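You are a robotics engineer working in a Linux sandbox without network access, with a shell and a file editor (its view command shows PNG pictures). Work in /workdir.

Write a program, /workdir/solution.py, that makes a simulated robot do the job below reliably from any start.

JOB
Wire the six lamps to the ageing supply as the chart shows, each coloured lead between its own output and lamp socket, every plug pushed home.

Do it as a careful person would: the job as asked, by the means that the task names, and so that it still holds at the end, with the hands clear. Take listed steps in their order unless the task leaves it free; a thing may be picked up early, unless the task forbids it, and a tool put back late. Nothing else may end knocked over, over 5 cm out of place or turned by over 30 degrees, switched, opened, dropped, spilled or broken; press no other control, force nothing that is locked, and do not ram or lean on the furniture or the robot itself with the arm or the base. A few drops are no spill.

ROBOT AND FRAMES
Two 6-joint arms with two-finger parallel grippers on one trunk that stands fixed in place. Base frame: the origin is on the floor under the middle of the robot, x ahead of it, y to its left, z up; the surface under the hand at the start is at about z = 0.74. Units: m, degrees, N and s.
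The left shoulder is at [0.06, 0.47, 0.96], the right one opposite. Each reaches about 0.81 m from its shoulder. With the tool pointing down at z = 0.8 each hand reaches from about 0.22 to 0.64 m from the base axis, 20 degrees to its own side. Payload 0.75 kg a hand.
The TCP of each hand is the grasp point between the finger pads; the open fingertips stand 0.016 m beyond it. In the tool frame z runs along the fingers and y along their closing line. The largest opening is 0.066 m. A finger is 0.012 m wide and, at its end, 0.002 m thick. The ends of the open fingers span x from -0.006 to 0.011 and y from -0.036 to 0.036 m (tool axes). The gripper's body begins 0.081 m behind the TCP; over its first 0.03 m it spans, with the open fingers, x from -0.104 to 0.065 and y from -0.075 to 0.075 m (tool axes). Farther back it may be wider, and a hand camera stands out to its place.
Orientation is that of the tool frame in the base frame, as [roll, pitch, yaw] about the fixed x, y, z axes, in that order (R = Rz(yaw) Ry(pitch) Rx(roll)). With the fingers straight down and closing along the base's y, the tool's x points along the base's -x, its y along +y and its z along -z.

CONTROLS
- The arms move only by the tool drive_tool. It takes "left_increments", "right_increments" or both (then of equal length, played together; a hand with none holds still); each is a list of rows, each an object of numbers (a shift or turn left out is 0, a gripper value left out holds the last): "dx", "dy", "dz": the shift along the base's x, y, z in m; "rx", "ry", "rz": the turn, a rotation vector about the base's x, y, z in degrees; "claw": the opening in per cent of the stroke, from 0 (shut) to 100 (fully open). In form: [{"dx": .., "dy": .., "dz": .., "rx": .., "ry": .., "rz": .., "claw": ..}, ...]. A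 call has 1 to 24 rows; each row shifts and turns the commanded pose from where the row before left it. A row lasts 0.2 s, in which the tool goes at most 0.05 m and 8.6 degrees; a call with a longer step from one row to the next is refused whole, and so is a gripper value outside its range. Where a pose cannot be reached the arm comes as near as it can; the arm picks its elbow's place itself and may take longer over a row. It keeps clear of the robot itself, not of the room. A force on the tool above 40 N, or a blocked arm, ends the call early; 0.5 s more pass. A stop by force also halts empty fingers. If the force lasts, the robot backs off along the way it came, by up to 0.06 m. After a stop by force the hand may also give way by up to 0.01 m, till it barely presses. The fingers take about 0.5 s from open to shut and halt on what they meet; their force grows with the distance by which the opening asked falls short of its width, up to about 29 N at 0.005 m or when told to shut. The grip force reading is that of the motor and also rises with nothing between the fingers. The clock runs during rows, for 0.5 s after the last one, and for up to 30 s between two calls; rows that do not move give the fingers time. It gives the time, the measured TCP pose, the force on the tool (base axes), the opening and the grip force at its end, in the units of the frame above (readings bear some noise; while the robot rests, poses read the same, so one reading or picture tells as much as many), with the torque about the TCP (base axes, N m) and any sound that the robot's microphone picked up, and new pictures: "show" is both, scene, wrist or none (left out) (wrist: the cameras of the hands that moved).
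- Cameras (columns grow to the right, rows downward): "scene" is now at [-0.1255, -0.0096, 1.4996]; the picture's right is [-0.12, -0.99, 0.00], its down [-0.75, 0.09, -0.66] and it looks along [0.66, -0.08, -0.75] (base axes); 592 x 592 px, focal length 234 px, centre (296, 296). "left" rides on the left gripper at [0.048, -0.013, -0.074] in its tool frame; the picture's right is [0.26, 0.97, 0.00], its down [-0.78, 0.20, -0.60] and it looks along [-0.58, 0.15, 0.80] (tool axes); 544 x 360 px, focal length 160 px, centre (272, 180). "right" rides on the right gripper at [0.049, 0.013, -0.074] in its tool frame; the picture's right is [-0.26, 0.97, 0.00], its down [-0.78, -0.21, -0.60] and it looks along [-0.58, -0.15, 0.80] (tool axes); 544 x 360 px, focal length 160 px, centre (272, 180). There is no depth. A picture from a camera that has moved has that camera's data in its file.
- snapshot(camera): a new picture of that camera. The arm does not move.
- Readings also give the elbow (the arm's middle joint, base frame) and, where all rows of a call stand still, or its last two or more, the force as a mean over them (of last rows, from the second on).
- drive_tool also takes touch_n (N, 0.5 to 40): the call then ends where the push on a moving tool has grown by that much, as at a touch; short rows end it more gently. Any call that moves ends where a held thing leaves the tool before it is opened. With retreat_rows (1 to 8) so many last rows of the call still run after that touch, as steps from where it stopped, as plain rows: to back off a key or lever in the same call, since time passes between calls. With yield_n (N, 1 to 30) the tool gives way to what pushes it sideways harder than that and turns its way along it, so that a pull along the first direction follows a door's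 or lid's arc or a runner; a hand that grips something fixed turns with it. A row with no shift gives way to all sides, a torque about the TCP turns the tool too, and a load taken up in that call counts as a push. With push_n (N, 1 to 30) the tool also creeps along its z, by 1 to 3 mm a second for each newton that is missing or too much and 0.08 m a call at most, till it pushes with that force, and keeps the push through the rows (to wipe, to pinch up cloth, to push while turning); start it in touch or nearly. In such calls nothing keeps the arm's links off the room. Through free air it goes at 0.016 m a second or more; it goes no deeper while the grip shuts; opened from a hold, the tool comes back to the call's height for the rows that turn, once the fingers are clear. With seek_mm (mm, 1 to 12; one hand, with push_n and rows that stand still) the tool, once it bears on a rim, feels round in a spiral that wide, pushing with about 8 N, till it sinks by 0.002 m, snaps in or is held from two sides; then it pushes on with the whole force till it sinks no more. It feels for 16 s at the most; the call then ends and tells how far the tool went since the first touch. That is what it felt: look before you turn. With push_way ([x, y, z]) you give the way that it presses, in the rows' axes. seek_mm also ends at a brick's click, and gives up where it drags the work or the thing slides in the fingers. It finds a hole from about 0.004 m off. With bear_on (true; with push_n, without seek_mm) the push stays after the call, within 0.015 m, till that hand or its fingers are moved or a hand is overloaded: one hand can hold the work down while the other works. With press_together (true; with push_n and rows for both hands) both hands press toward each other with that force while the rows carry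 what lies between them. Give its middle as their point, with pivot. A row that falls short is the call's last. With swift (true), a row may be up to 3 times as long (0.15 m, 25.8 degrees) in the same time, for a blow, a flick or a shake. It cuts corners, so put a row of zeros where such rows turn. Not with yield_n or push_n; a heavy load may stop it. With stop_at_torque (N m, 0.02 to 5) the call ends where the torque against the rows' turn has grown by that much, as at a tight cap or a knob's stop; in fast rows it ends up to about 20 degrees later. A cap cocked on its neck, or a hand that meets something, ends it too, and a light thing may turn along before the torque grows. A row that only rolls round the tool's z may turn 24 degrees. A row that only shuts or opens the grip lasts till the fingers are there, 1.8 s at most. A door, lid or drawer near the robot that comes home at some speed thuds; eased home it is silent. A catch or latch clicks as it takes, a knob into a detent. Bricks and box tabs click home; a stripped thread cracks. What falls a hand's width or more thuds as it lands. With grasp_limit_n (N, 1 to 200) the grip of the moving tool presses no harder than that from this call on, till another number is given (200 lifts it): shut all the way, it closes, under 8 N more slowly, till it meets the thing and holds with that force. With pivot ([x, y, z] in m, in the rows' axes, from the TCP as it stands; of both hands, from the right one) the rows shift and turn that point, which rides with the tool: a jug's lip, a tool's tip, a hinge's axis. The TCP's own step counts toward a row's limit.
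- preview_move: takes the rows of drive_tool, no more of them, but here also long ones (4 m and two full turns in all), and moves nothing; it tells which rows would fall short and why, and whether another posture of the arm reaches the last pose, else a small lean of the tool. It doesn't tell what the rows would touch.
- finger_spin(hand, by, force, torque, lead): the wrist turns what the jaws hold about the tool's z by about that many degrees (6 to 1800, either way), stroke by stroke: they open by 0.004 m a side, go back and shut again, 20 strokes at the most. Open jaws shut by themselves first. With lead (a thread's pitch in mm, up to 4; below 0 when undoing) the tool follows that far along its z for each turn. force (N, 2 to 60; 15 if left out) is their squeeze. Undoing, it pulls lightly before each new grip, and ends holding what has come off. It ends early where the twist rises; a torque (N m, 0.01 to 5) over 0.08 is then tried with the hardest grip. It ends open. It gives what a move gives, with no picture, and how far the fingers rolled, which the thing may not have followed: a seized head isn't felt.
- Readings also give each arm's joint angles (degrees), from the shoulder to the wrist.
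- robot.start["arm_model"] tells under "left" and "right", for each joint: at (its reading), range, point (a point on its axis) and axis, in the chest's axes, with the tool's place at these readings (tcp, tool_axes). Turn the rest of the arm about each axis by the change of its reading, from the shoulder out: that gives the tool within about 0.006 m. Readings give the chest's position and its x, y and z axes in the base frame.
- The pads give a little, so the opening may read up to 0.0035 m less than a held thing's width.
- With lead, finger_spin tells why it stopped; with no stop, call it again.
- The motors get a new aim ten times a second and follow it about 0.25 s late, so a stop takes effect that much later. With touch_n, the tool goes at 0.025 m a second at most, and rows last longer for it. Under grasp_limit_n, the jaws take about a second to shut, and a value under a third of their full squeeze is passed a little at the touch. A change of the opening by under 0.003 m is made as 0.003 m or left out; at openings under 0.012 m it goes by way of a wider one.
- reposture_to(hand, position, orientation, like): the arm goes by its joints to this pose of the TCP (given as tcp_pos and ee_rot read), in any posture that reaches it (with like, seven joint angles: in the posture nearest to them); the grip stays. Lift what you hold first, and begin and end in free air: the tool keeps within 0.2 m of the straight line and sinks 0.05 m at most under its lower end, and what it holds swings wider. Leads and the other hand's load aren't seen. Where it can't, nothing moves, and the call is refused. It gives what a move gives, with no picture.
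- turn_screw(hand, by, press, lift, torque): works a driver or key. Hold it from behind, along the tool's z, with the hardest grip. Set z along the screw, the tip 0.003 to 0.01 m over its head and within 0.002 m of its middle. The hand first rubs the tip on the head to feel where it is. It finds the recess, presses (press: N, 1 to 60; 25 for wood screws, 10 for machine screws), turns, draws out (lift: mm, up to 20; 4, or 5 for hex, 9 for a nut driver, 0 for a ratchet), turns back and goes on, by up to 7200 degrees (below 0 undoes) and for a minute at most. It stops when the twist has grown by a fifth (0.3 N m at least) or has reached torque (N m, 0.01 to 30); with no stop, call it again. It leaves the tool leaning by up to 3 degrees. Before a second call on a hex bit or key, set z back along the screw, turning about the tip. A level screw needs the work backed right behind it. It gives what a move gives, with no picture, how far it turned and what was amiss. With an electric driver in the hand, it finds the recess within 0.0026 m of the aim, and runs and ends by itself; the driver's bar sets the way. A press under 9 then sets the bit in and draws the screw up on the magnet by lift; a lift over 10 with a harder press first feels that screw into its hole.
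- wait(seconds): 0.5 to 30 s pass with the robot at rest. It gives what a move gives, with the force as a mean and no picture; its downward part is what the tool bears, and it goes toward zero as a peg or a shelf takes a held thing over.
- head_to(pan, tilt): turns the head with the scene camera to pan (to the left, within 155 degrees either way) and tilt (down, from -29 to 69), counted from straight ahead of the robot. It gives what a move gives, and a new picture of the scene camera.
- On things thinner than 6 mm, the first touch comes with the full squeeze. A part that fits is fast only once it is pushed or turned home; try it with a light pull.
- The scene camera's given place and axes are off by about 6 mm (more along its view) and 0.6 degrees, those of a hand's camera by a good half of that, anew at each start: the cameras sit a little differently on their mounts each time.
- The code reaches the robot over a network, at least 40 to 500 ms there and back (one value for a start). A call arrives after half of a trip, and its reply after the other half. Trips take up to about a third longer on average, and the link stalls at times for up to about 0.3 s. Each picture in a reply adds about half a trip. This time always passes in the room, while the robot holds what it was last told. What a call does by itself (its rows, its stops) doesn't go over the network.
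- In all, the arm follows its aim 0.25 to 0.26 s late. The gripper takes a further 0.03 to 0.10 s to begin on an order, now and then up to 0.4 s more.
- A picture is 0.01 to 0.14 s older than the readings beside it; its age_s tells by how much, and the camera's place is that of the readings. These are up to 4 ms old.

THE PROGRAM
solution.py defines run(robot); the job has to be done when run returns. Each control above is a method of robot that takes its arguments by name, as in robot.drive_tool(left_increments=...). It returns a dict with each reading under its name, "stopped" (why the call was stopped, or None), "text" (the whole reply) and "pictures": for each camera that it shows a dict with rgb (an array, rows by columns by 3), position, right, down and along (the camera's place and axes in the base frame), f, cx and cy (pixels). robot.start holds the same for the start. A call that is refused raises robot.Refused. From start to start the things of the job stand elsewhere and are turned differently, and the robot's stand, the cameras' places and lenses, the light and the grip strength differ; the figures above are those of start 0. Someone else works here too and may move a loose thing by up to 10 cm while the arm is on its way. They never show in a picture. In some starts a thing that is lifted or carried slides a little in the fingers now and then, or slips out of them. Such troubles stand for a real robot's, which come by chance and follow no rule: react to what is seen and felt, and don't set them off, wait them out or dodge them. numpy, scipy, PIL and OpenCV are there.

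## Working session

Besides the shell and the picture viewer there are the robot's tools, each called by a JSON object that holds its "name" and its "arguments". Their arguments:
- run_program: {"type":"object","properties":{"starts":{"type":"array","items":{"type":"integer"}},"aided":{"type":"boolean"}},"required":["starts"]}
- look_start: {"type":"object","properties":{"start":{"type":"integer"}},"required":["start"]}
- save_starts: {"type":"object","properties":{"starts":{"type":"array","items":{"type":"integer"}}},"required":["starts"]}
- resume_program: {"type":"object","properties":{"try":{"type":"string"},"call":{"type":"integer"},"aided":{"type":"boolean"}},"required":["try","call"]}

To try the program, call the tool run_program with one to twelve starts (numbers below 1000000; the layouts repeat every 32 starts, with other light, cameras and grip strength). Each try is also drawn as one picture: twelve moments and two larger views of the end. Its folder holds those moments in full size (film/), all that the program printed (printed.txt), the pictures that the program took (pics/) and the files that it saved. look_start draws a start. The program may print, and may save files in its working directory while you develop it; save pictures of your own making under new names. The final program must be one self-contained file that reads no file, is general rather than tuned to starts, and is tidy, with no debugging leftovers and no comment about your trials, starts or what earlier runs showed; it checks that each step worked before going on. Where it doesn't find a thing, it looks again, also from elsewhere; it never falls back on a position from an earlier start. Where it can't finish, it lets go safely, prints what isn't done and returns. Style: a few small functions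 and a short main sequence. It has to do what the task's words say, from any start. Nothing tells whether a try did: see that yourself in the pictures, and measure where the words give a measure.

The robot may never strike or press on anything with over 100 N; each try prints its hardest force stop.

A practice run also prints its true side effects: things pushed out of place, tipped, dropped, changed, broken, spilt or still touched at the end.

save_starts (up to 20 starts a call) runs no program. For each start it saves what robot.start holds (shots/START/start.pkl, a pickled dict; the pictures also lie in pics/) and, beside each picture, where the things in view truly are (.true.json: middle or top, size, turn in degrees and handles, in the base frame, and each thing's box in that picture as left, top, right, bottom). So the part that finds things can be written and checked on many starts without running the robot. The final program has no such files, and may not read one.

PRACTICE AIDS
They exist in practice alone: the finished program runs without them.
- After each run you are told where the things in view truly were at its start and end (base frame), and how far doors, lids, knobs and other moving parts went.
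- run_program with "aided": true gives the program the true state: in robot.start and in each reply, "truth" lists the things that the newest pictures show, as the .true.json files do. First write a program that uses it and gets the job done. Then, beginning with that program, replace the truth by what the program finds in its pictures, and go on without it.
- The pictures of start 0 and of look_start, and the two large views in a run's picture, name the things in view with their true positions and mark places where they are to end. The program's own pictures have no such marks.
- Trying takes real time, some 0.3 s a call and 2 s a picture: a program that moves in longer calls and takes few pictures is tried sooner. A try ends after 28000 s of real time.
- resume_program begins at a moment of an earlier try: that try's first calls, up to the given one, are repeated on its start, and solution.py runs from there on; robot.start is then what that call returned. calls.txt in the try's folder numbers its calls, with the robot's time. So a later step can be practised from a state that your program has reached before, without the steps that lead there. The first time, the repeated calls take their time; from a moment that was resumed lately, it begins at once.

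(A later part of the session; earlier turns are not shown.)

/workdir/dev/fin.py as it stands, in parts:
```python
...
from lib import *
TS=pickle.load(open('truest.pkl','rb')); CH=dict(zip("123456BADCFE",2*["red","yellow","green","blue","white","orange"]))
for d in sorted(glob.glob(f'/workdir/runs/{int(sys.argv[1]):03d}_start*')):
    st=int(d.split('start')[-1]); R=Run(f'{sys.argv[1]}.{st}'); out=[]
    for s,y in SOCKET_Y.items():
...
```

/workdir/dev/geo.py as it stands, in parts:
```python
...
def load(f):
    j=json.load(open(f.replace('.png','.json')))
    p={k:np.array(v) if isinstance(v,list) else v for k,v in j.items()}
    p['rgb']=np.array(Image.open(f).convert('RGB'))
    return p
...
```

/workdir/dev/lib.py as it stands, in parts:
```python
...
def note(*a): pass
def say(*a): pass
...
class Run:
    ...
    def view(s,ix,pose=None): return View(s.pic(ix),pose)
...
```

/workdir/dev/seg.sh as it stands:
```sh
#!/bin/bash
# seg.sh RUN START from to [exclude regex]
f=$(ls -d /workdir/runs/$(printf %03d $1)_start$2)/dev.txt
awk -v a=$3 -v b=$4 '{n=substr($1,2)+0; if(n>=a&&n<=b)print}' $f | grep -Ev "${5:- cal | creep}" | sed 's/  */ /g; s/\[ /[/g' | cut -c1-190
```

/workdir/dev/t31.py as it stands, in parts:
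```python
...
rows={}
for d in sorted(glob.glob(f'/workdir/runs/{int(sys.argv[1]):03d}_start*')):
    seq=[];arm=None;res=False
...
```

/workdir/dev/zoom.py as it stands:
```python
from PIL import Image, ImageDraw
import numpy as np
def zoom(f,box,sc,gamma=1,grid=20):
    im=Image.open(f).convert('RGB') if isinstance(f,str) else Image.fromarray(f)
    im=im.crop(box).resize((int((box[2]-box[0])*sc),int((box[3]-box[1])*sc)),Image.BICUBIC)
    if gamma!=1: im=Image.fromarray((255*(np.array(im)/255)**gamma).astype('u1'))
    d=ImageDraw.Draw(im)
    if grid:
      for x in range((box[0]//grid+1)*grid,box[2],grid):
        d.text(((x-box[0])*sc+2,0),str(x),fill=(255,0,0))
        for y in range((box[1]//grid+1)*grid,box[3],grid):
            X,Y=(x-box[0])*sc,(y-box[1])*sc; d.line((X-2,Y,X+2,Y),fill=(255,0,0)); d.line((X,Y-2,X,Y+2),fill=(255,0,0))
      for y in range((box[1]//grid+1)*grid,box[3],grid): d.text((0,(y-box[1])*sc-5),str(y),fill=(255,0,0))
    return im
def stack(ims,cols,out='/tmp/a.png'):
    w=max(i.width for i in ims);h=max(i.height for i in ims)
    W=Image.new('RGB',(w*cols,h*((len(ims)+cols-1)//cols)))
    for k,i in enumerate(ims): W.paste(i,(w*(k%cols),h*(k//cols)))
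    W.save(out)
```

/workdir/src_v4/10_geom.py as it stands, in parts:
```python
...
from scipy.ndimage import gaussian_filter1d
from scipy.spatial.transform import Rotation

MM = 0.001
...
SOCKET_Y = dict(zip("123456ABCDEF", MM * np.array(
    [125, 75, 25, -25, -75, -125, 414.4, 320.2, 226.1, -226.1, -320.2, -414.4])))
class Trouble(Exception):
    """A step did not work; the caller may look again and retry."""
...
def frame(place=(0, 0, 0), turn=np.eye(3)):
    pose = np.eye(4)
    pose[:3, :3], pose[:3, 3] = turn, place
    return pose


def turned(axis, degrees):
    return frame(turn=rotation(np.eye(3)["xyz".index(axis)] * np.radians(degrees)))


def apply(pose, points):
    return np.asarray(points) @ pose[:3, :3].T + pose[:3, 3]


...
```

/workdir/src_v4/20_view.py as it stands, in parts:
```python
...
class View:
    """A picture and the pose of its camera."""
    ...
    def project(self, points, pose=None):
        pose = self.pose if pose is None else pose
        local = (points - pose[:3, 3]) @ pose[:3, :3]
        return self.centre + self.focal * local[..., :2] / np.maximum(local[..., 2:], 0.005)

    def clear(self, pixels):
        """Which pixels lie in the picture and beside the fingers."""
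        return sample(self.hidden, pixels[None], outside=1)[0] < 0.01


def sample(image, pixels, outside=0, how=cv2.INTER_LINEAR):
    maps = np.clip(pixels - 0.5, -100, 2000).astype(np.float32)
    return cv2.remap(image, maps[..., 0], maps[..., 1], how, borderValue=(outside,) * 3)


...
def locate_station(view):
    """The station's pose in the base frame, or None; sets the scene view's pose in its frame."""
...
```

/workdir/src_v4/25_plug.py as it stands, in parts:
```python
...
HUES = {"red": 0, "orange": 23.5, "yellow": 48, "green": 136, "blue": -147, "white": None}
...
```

View /tmp/a.png

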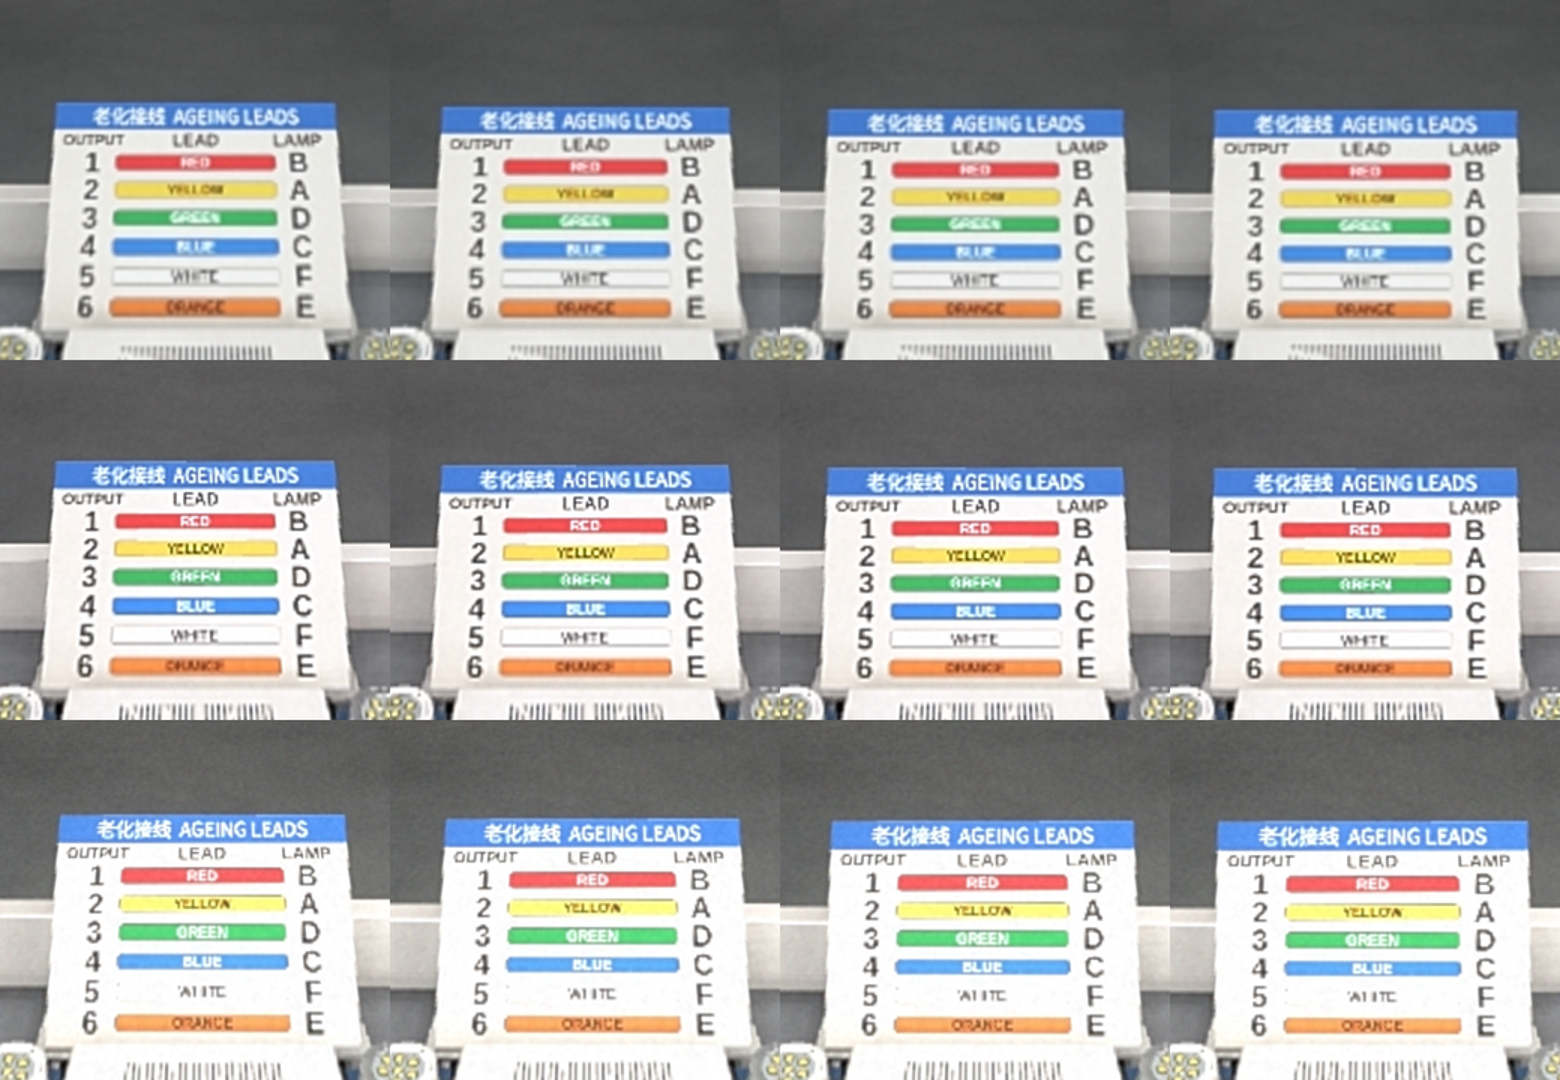

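```bash
cd /workdir && sed -i 's/^from scipy.spatial.transform import Rotation/from scipy.optimize import linear_sum_assignment\nfrom scipy.spatial.transform import Rotation/' src/10_geom.py && cat > src/27_chart.py <<'EOF'


# ---------------------------------------------------------------- the chart

CHART_PLANE = frame((0.15, 0, 0.08)) @ turned("y", 25)
CHART_ROWS = 90 + 37 * np.arange(6)  # middles of the rows, in mm below the top of the template


def flat_chart(view):
    """The chart seen square on at a millimetre a pixel, found by its heading and its colour bars."""
    template = np.zeros((300, 440), np.float32)
    template[10:46, 18:422] = 1
    for row in CHART_ROWS:
        template[row - 10:row + 10, 108:332] = 1
    options = []
    for scale in np.arange(0.88, 1.13, 0.02):
        y, z = np.meshgrid(np.arange(320, -320, -1) * scale * MM, np.arange(380, -90, -1) * scale * MM)
        flat = sample(view.rgb, view.project(apply(CHART_PLANE, np.stack([0 * y, y, z], -1))), how=cv2.INTER_CUBIC)
        match = cv2.matchTemplate(np.ptp(flat, axis=-1), template, cv2.TM_CCOEFF_NORMED)
        _, score, _, (left, top) = cv2.minMaxLoc(match)
        options.append((score, flat[top:top + 300, left:left + 440]))
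    score, flat = max(options, key=lambda option: option[0])
    say("chart match", score)  #DEV
    if score < 0.5:
        raise Trouble("the chart was not found")
    return flat


def glyph_likeness(patch, glyph):
    """How well a patch of the chart shows this letter or digit."""
    drawn = cv2.putText(np.zeros((110, 110), np.uint8), glyph, (15, 95), cv2.FONT_HERSHEY_SIMPLEX, 3.6, 255, 11)
    left, top, width, height = cv2.boundingRect(drawn)
    scores = []
    for wide, high in itertools.product((0.29, 0.32, 0.35), (24, 26, 28)):
        size = round(width * wide), high
        template = cv2.resize(drawn[top:top + height, left:left + width], size, interpolation=cv2.INTER_AREA)
        template = cv2.GaussianBlur(np.pad(template, (((34 - high) // 2,) * 2, ((36 - size[0]) // 2,) * 2)), (0, 0), 1.8)
        scores.append(cv2.matchTemplate(-patch.mean(-1), template.astype(np.float32), cv2.TM_CCOEFF_NORMED).max())
    return max(scores)


def bar_likeness(patch, colour):
    """How well a patch of the chart shows a bar of this colour."""
    red, green, blue = np.median(patch[18:30, np.r_[115:165, 275:325]], (0, 1)) / np.median(patch[:, 30:50], (0, 1))
    chroma = red - (green + blue) / 2 + 0.866j * (green - blue)
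    if HUES[colour] is None:
        return 1 - 2 * abs(chroma)
    return np.exp(-(np.angle(chroma * np.exp(-1j * np.radians(HUES[colour]))) / 0.5) ** 2) * min(4 * abs(chroma), 1)


def read_chart(view):
    """For each colour its output and its lamp."""
    flat = flat_chart(view)
    rows = [flat[row - 24:row + 24] for row in CHART_ROWS]
    columns = []
    for likeness, span, names in ((bar_likeness, np.s_[:], list(HUES)), (glyph_likeness, np.s_[46:98], "123456"),
                                  (glyph_likeness, np.s_[341:393], "ABCDEF")):
        scores = np.array([[likeness(row[:, span], name) for name in names] for row in rows])
        chosen = linear_sum_assignment(scores, maximize=True)
        note("chart", scores)  #DEV
        if scores[chosen].min() < 0.5:
            raise Trouble("the chart could not be read")
        columns.append([names[k] for k in chosen[1]])
    return {colour: output + lamp for colour, output, lamp in zip(*columns)}
EOF
cd dev && cat > c4.py <<'EOF'
from lib import *
import lib,time
pics=pickle.load(open('scenes.pkl','rb'))
SC=[]
lib.note=lambda k,s: SC.append(s)
lib.say=lambda *a: SC.append(a[1])
perms=np.array(list(itertools.permutations(range(6))))
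def go(tag,p):
    v=View(p); S=locate_station(v); SC.clear(); t=time.time()
    if S is None: print(tag,'no station'); return
    try: c=read_chart(v)
    except Trouble as e: c=e
    out=[]
    for s in SC[1:]:
        tot=np.sort(s[np.arange(6),perms].sum(1))[::-1]
        ch=linear_sum_assignment(s,maximize=True)
        out.append(f'{s[ch].min():.2f}/{tot[0]-tot[1]:.2f}')
    print(tag,round(SC[0],2),*out,'OK' if c==dict(red="1B",yellow="2A",green="3D",blue="4C",white="5F",orange="6E") else c,round(time.time()-t,1))
for st,p in pics.items(): go(st,p)
if len(sys.argv)>1:
  for st in range(32):
    s=pickle.load(open(f'/workdir/shots/{st}/start.pkl','rb')); go(f'shot{st}',s['pictures']['scene'])
EOF
python3 c4.py 1
```

```text
1 0.8 0.93/1.04 0.90/0.11 0.90/0.27 OK 1.1
3 0.79 0.94/1.04 0.86/0.16 0.87/0.27 OK 1.1
5 0.78 0.90/1.02 0.85/0.16 0.89/0.24 OK 0.9
8 0.79 0.84/0.96 0.84/0.18 0.88/0.27 OK 1.1
9 0.79 0.94/1.00 0.89/0.09 0.91/0.27 OK 1.1
13 0.82 0.92/1.06 0.85/0.11 0.90/0.23 OK 1.1
14 0.78 0.89/1.05 0.81/0.15 0.85/0.24 OK 1.0
16 0.78 0.84/0.86 0.80/0.16 0.88/0.23 OK 1.3
17 0.76 0.90/1.03 0.88/0.11 0.93/0.24 OK 1.3
20 0.8 0.92/1.04 0.88/0.13 0.93/0.26 OK 1.3
22 0.79 0.92/1.03 0.81/0.15 0.89/0.22 OK 1.0
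27 0.79 0.94/1.03 0.83/0.13 0.89/0.25 OK 1.2
28 0.8 0.94/1.03 0.80/0.09 0.86/0.18 OK 1.4
29 0.73 0.88/1.04 0.81/0.15 0.86/0.22 OK 1.3
30 0.73 0.90/1.02 0.84/0.11 0.86/0.30 OK 1.1
31 0.77 0.93/1.01 0.87/0.09 0.91/0.27 OK 1.2
shot0 0.74 -0.71/0.31 the chart could not be read 0.9
shot1 0.77 0.76/1.04 0.20/0.03 the chart could not be read 1.0
shot2 0.73 0.38/1.06 the chart could not be read 0.8
shot3 0.71 0.88/0.99 0.29/0.01 the chart could not be read 0.8
shot4 0.8 0.97/1.07 0.37/0.02 the chart could not be read 1.0
shot5 0.76 -0.22/0.75 the chart could not be read 0.9
shot6 0.61 0.78/0.88 0.12/0.01 the chart could not be read 1.0
shot7 0.7 0.81/1.01 0.26/0.00 the chart could not be read 1.0
shot8 0.78 0.68/0.82 0.38/0.02 the chart could not be read 0.8
shot9 0.65 0.83/0.97 0.19/0.00 the chart could not be read 1.0
shot10 0.75 0.75/1.06 0.22/0.01 the chart could not be read 1.0
shot11 0.74 0.58/0.69 0.24/0.04 the chart could not be read 1.2
shot12 0.77 0.17/0.12 the chart could not be read 0.8
shot13 0.78 0.79/1.07 0.39/0.00 the chart could not be read 0.9
shot14 0.68 0.83/1.05 0.20/0.01 the chart could not be read 1.1
shot15 0.67 0.84/1.01 0.24/0.01 the chart could not be read 1.2
shot16 0.69 0.76/0.78 0.17/0.01 the chart could not be read 1.1
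shot17 0.76 0.02/0.98 the chart could not be read 0.7
shot18 0.79 0.93/1.07 0.23/0.05 the chart could not be read 1.2
shot19 0.78 0.86/1.05 0.30/0.00 the chart could not be read 1.2
shot20 0.69 0.91/1.04 0.29/0.00 the chart could not be read 1.2
shot21 0.7 0.82/1.05 0.30/0.05 the chart could not be read 0.8
shot22 0.77 0.54/0.98 0.08/0.02 the chart could not be read 1.0
shot23 0.66 0.69/1.03 0.22/0.05 the chart could not be read 1.2
shot24 0.73 0.37/0.99 the chart could not be read 0.9
shot25 0.66 0.58/0.79 0.24/0.00 the chart could not be read 1.1
shot26 0.65 0.83/1.05 0.19/0.02 the chart could not be read 0.8
shot27 0.75 0.95/0.97 0.30/0.00 the chart could not be read 1.1
shot28 0.69 0.93/1.04 0.19/0.02 the chart could not be read 1.1
shot29 0.57 0.23/1.04 the chart could not be read 1.0
shot30 0.57 0.00/0.08 the chart could not be read 0.8
shot31 0.74 0.56/1.02 0.26/0.01 the chart could not be read 0.8
```

```bash
cd /workdir && cat runs/02[12]_start*/dev.txt runs/019_start*/dev.txt | grep ' seated ' | python3 -c "
import sys,numpy as np,collections
rows=[]
for l in sys.stdin:
    s=l.split()[2]; x=float(l.split('[')[2].split()[0]); sh=float(l.split()[-1]); rows.append((s,x,sh))
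for s in '123456ABCDEF':
    a=np.array([(x,sh) for t,x,sh in rows if t==s]); g=a[a[:,1]>0.5]
    print(s,len(a),'low share',(a[:,1]<=0.5).sum(),'x pct',np.percentile(g[:,0],[0,5,50,95,100]).round(1),'share pct',np.percentile(g[:,1],[0,5,50]).round(2))
"; python3 dev/sumr.py 22 | cut -c1-900
```

```text
1 66 low share 9 x pct [-4.  -2.7 -0.4  0.   0.2] share pct [0.84 0.88 0.95]
2 47 low share 0 x pct [-4.3 -4.  -0.6  0.   0.3] share pct [0.75 0.84 0.94]
3 70 low share 12 x pct [-3.5 -1.9 -0.3  0.2  0.2] share pct [0.74 0.77 0.91]
4 68 low share 6 x pct [-3.7 -2.4 -0.3  0.2  0.3] share pct [0.65 0.81 0.94]
5 48 low share 0 x pct [-2.  -1.9 -0.5  0.4  3.5] share pct [0.77 0.8  0.88]
6 55 low share 3 x pct [-3.7 -1.  -0.4 -0.1 -0.1] share pct [0.9  0.92 0.95]
A 63 low share 12 x pct [-4.4 -4.2 -0.5  0.   0.6] share pct [0.74 0.91 0.94]
B 66 low share 9 x pct [-3.4 -2.  -0.4  0.   0. ] share pct [0.75 0.83 0.94]
C 69 low share 9 x pct [-3.5 -1.9 -0.2  0.1  0.4] share pct [0.54 0.79 0.94]
D 66 low share 6 x pct [-3.  -1.9 -0.1  0.4  0.9] share pct [0.68 0.86 0.93]
E 69 low share 9 x pct [-3.1 -1.6 -0.4 -0.1  0.9] share pct [0.55 0.75 0.94]
F 55 low share 6 x pct [-1.8 -1.  -0.2  0.1  0.2] share pct [0.84 0.87 0.93]
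start16 836 calls: | bC | b4 | gD | g3 | rB T202:something_fingers'_way ; seat244B(-2.0,0.94) | r1 tug251 ; | oE POP325 seat3553(-4.5,0.04) seat3573(2.1,0.03) seat3593(1.9,0.04) out3@359 | g3 T374:has_moved ; tug384 ; | o6 tug449 POP462 seat466E(-3.1,0.08) seat468E(-2.8,0.08) seat470E(-3.5,0.09) outE@470 | oE | o6 hi | yA | y2 tug611 ; hi | wF | w5 F18 miss759 lay760 ; w16
start17 761 calls: | rB hi | wF | r1 | w5 | oE | o6 | bC T273:something_fingers'_way ; | b4 T327:could_not_be_approache ; tug337 T358:fingers_missed_cable ; lay380 ; tug394 ; | gD | g3 | yA | y2 tug581 POP603 seat6165(-2.0,0.94) seat629A(-4.0,0.1) seat631A(-2.9,0.1) seat633A(-4.2,0.1) outA@633 | yA | y2 seat7225(-2.0,0.87) reseat@722 F18
start20 551 calls: | rB | r1 | oE | o6 | gD | g3 | bC | b4 | yA hi lay356 ; | y2 | wF | w5 w16
start22 719 calls: | gD | g3 | oE hi lay125 | rB hi | r1 | oE | o6 T254:a_cable_lies_over ; tug263 ; | bC | b4 | yA T404:has_moved ; hi | y2 miss483 STOP483 STOP507 seat5102(-4.0,0.75) reseat@510 F18 seat5302(-3.7,0.97) reseat@530 F18 seat5492(-4.1,0.82) | wF | w5 seat637D(-2.5,0.96) reseat@637 F18 seat6692(-4.0,0.91) reseat@669 F18 seat6892(-3.7,0.97) reseat@689 F18 seat7082(-4.3,0.88)
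start27 822 calls: | bC | b4 T70:a_cable_lies_over ; tug79 ; | oE hi | o6 T184:no_lies ; tug193 ; | rB hi T260:something_fingers'_way ; hi | r1 hi | gD | g3 | yA | y2 tug476 ; T496:a_cable_lies_over ; tug505 T511:cable_not ; T519:a_cable_lies_over ; tug528 ; | wF w14 | w5 tug630 POP649 seat653F(3.2,0.35) seat655F(2.2,0.32) seat657F(4.4,0.39) outF@657 | wF T685:has_moved ; | w5 tug740 ;
start28 774 calls: | rB w14 | r1 | gD | g3 | bC | b4 hi | oE T270:a_cable_lies_over ; tug279 T292:stopped_row_10_(right_ STOP292 ; tug301 ; hi | o6 T358:no_lies ; tug367 T381:stopped_row_5_(right_h STOP381 ; hi | wF F18 miss461 | w5 tug494 ; | yA | y2 hi T600:something_fingers'_way ; tug609 T612:no_room_to_grip_cable ; tug621 POP634 seat660A(-3.4,0.11) seat662A(-2.5,0.12) seat664A(-3.7,0.12) outA@664 | yA | y2
start29 866 calls: | gD | bC | wF | rB | r1 | g3 tug232 ; miss283 STOP283 | b4 | w5 | oE T402:a_cable_lies_over ; POP420 seat445E(-0.9,0.55) seat449E(-2.1,0.6) reseat@449 F18 seat4783(0.0,0.0) seat4803(0.0,0.0) seat4823(0.0,0.0) out3@482 | g3 | o6 T537:no_lies ; tug546 POP559 pop, pop559 seat563F(3.0,0.31) seat565F(2.7,0.3) seat567F(4.0,0.31) outF@567 seat569E(-3.2,0.11) seat571E(-3.0,0.09) seat573E(-3.4,0.1) outE@573 seat5775(-2.0,0.91) | wF T600:something_fingers'_way ; tug609 T612:cable_not ; T626:something_fingers'_way ; tug635 T638:cable_not ; | oE | o6 | yA | y2 seat8485(-1.6,0.92)
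start3 1539 calls: | bC seat61C(-1.8,0.96) | b4 | wF | w5 | oE hi | o6 tug232 ; tug254 T258:no_room_to_grip_cable ; tug266 ; | rB | r1 T365:a_cable_lies_over ; tug374 T377:cable_not ; T384:no_lies ; tug393 ; T413:a_cable_lies_over ; tug422 ; lay467 | gD | g3 miss549 STOP572 seat5773(-3.5,0.85) reseat@577 STOP592 seat5963(-1.7,0.88) | yA T601:a_cable_lies_over ; w14 | y2 T649:a_cable_lies_over ; tug658 T679:fingers_missed_cable ; T686:a_cable_lies_over ; tug695 ; hi POP727 seat756E(-3.0,0.93) reseat@756 F18 seat7816(-3.5,0.95) reseat@781 F18 seat8074(-2.9,0.96) reseat@807 STOP823 seat836B(-1.9,0.95) seat838A(-3.9,0.09) seat840A(-2.9,0.1) seat842A(-4.5,0.1) outA@842 | yA lay860 | r1 w17 F18 seat9091(-4.0,0.91) reseat@909 F18 seat9291(-2.9,0.84) reseat@929 F18 seat9481(-3.2,0.86) | yA T953:no_lies ; tug962 POP973 T983:fingers_missed_cable seat10051(-15.0,0.12) seat10071(-14.7,0.11) seat1009
start31 778 calls: | wF | oE | w5 hi seat1405(-1.6,0.86) | o6 hi | rB | r1 | gD | g3 | bC | b4 | yA | y2 tug469 ; tug491 POP506 seat5194(-3.7,0.95) reseat@519 STOP535 seat546C(2.2,0.27) seat548C(2.0,0.3) seat550C(3.1,0.28) outC@550 seat554A(-2.7,0.94) reseat@554 F18 ; tug582 ; | bC T645:a_cable_lies_over ; tug654 T675:fingers_missed_cable ; T686:a_cable_lies_over ; tug695 ;
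start5 548 calls: | rB | r1 hi | oE w13 | o6 | bC hi | b4 | gD | g3 | wF | w5 tug385 ; | yA | y2
start8 597 calls: | rB lay41 | oE lay62 ; | o6 hi | rB hi | r1 | bC | b4 | gD | g3 STOP385 | wF | w5 | yA | y2 tug514 ; hi seat573E(-1.6,0.96)
start9 1592 calls: | rB | r1 | oE lay116 ; | o6 | bC | b4 | gD | g3 | wF lay383 | yA tug396 ; T419:a_cable_lies_over ; tug429 T450:fingers_missed_cable ; tug459 POP475 ; T483:a_cable_lies_over seat4954(-1.8,0.92) seat5001(-11.7,0.11) seat5021(-12.3,0.08) seat5041(-15.0,0.15) out1@504 | r1 hi | yA tug554 T567:stopped_row_9_(left_ha POP567 STOP567 seat5784(-3.0,0.95) reseat@578 STOP594 seat5984(-2.2,0.93) reseat@598 STOP613 seat6164(-2.4,0.93) seat6193(-5.3,0.04) seat6213(-5.4,0.04) seat6233(-8.1,0.12) out3@623 | g3 hi T641:something_fingers'_way ; tug650 ; T678:could_not_be_approache ; tug687 ; miss739 | yA tug774 POP789 seat7984(-2.2,0.97) reseat@798 seat825C(3.2,0.24) seat827C(2.6,0.24) seat829C(3.5,0.26) outC@829 | bC | yA hi T888:no_spot_for | wF | w5 tug940 ; seat9915(-1.6,0.84) | yA tug998 ; POP1029 F18 seat1055A(-4.2,0.94) reseat@1055 F18 seat1075A(-4.4,0.96) reseat@1075 F18 seat10
```

```bash
cd /workdir/dev && cat > t40.py <<'EOF'
from lib import *
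import re,collections
TS=pickle.load(open('truest.pkl','rb')); CH=dict(zip("123456BADCFE",2*["red","yellow","green","blue","white","orange"]))
D=collections.defaultdict(list)
for d in sorted(glob.glob(f'/workdir/runs/{int(sys.argv[1]):03d}_start*')):
    st=int(d.split('start')[-1]); R=Run(f'{sys.argv[1]}.{st}')
    if st%32==8: continue
    for l in open(d+'/dev.txt'):
        if ' seated ' not in l: continue
        i=int(l[1:l.index(']')]); s=l.split()[2]; x=float(l.split('[')[2].split()[0]); sh=float(l.split()[-1])
        if sh<0.5: continue
        for t in R.log[i][2].get('truth') or []:
            c=np.array(t['centre'])-TS[st%32]
            if t['name']==CH[s]+' plug' and abs(c[1]-SOCKET_Y[s])<.005 and c[0]>-.02 and abs(c[2]-.04)<.005: D[round(c[0]*1000)].append((x,st,i,s))
for k in sorted(D):
    a=np.array([v[0] for v in D[k]]); print(k,len(a),np.percentile(a,[0,10,50,90,100]).round(1), D[k] if len(a)<25 else [v for v in D[k] if v[0]<-1.3])
EOF
python3 t40.py 22; cd ..; sh dev/seg.sh 22 9 576 617 'cal|creep'
```

```text
-13 3 [-4.4 -4.3 -3.7 -3.5 -3.5] [(-3.7, 31, 519, '4'), (-4.4, 9, 1075, 'A'), (-3.5, 9, 1567, 'A')]
-12 17 [-4.3 -4.2 -4.  -3.  -2.9] [(-4.0, 22, 510, '2'), (-3.7, 22, 530, '2'), (-4.1, 22, 549, '2'), (-4.0, 22, 669, '2'), (-3.7, 22, 689, '2'), (-4.3, 22, 708, '2'), (-2.9, 3, 807, '4'), (-4.0, 3, 909, '1'), (-3.4, 3, 1013, 'B'), (-4.2, 9, 1055, 'A'), (-3.9, 9, 1095, 'A'), (-3.0, 9, 1102, 'D'), (-3.0, 9, 1162, 'C'), (-4.2, 9, 1187, 'A'), (-4.2, 9, 1207, 'A'), (-4.2, 9, 1226, 'A'), (-3.3, 9, 1541, 'C')]
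-11 12 [-3.5 -3.2 -2.6 -1.9 -1.4] [(-2.5, 22, 637, 'D'), (-3.5, 3, 577, '3'), (-1.9, 3, 836, 'B'), (-2.9, 3, 929, '1'), (-3.2, 3, 948, '1'), (-2.0, 3, 1335, 'B'), (-2.3, 3, 1514, 'B'), (-2.7, 31, 554, 'A'), (-3.0, 9, 578, '4'), (-2.2, 9, 798, '4'), (-1.4, 9, 823, '1'), (-2.6, 9, 1139, '1')]
-10 106 [-2.4 -1.6 -0.7  0.1  0.9] [(-2.0, 16, 244, 'B'), (-1.4, 16, 472, 'D'), (-2.0, 17, 616, '5'), (-2.0, 17, 722, '5'), (-1.5, 27, 584, '2'), (-1.4, 27, 670, '2'), (-2.0, 29, 577, '5'), (-1.6, 29, 848, '5'), (-1.8, 3, 61, 'C'), (-1.7, 3, 596, '3'), (-1.6, 31, 140, '5'), (-1.5, 31, 517, '5'), (-1.4, 31, 760, '5'), (-1.5, 31, 773, 'B'), (-1.8, 9, 495, '4'), (-2.2, 9, 598, '4'), (-2.4, 9, 616, '4'), (-1.6, 9, 991, '5'), (-1.5, 9, 1128, '5'), (-1.6, 9, 1519, '2'), (-1.4, 9, 1530, '5'), (-1.5, 9, 1537, '2')]
-9 247 [-1.5 -0.8 -0.3  0.   0.9] [(-1.5, 17, 671, 'A')]
[576] seated 6 [-0.3 0.1 -0.2 3.9 0.1 -0.9] 0.91
[578] seated 4 [-3. 0.1 -0.1 -6. -1. -0.4] 0.95
[578] EVENT reseat
[585] sunk [-0.02 1.14 -0.25] [0.5 2.1 3.7]
[586] closed [-0.02 1.14 -0.25] 0.012 [1.3 1.1 3.6]
[587] push 0 [-4.2 -24.8 39.6 0.6 -0.9 -0.2] [-11.2 -13.6 6.1] 
[588] push 3 [-4.1 -24.8 39.5 0.3 -0.9 -0.2] [-14. -13.6 6.1] 
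[589] push 6 [-3.9 -24.8 39.5 0.2 -1. -0. ] [-19.2 -13.4 7. ] 
[590] push 9 [-2.8 -24.9 39.5 0.3 -1.1 -0.4] [-15.4 -3.2 6. ] 
[591] push 9 [-2.9 -24.9 39.4 0.3 -1.2 -0.4] [-20.7 -10.5 8.9] 
[592] push 12 [-2.6 -24.9 39.4 0.1 -1.2 -0. ] [-22.2 -7.2 6.7] 
[593] push 15 [-2.4 -25.1 39.3 0.1 -1.3 -0. ] [-24.9 -4.9 8.5] 
[594] pushed 15 [-3.1 -24.1 39.4 -0.1 -1.3 0.2] [-0.2 -0.2 1.8] 
[598] seated 4 [-2.2 0. -0.1 -7.6 -0.5 -0.6] 0.93
[598] EVENT reseat
[605] sunk [-0.3 -1.02 0. ] [2.2 2.3 3. ]
[606] closed [-0.3 -1.02 0. ] 0.012 [-2.7 -3.2 5.3]
[607] push 0 [-2. -24.2 39.8 0.9 -0.8 0.3] [-11.4 -13.4 6.6] 
[608] push 3 [-1.9 -24.4 39.9 0.7 -0.8 0.3] [-12. -11.5 5.6] 
[609] push 6 [-1.6 -24.5 39.9 0.3 -0.9 0.5] [-20.3 -14.9 7. ] 
[610] push 9 [-1.1 -24.5 39.6 0.4 -1. 0.2] [-20.6 -8.7 12.3] 
[611] push 12 [-1.1 -24.8 39.6 0.3 -1. 0.2] [-21.9 -6. 10.5] 
[612] push 15 [-1. -25. 39.3 0.2 -1. 0.3] [-27.1 -7.9 10. ] 
[613] pushed 15 [-1.8 -24.2 39.5 -0. -1.1 0.4] [0.6 0.4 1.2] 
[616] seated 4 [-2.4 0.1 0.1 -4.9 -0.5 -0.4] 0.93
```

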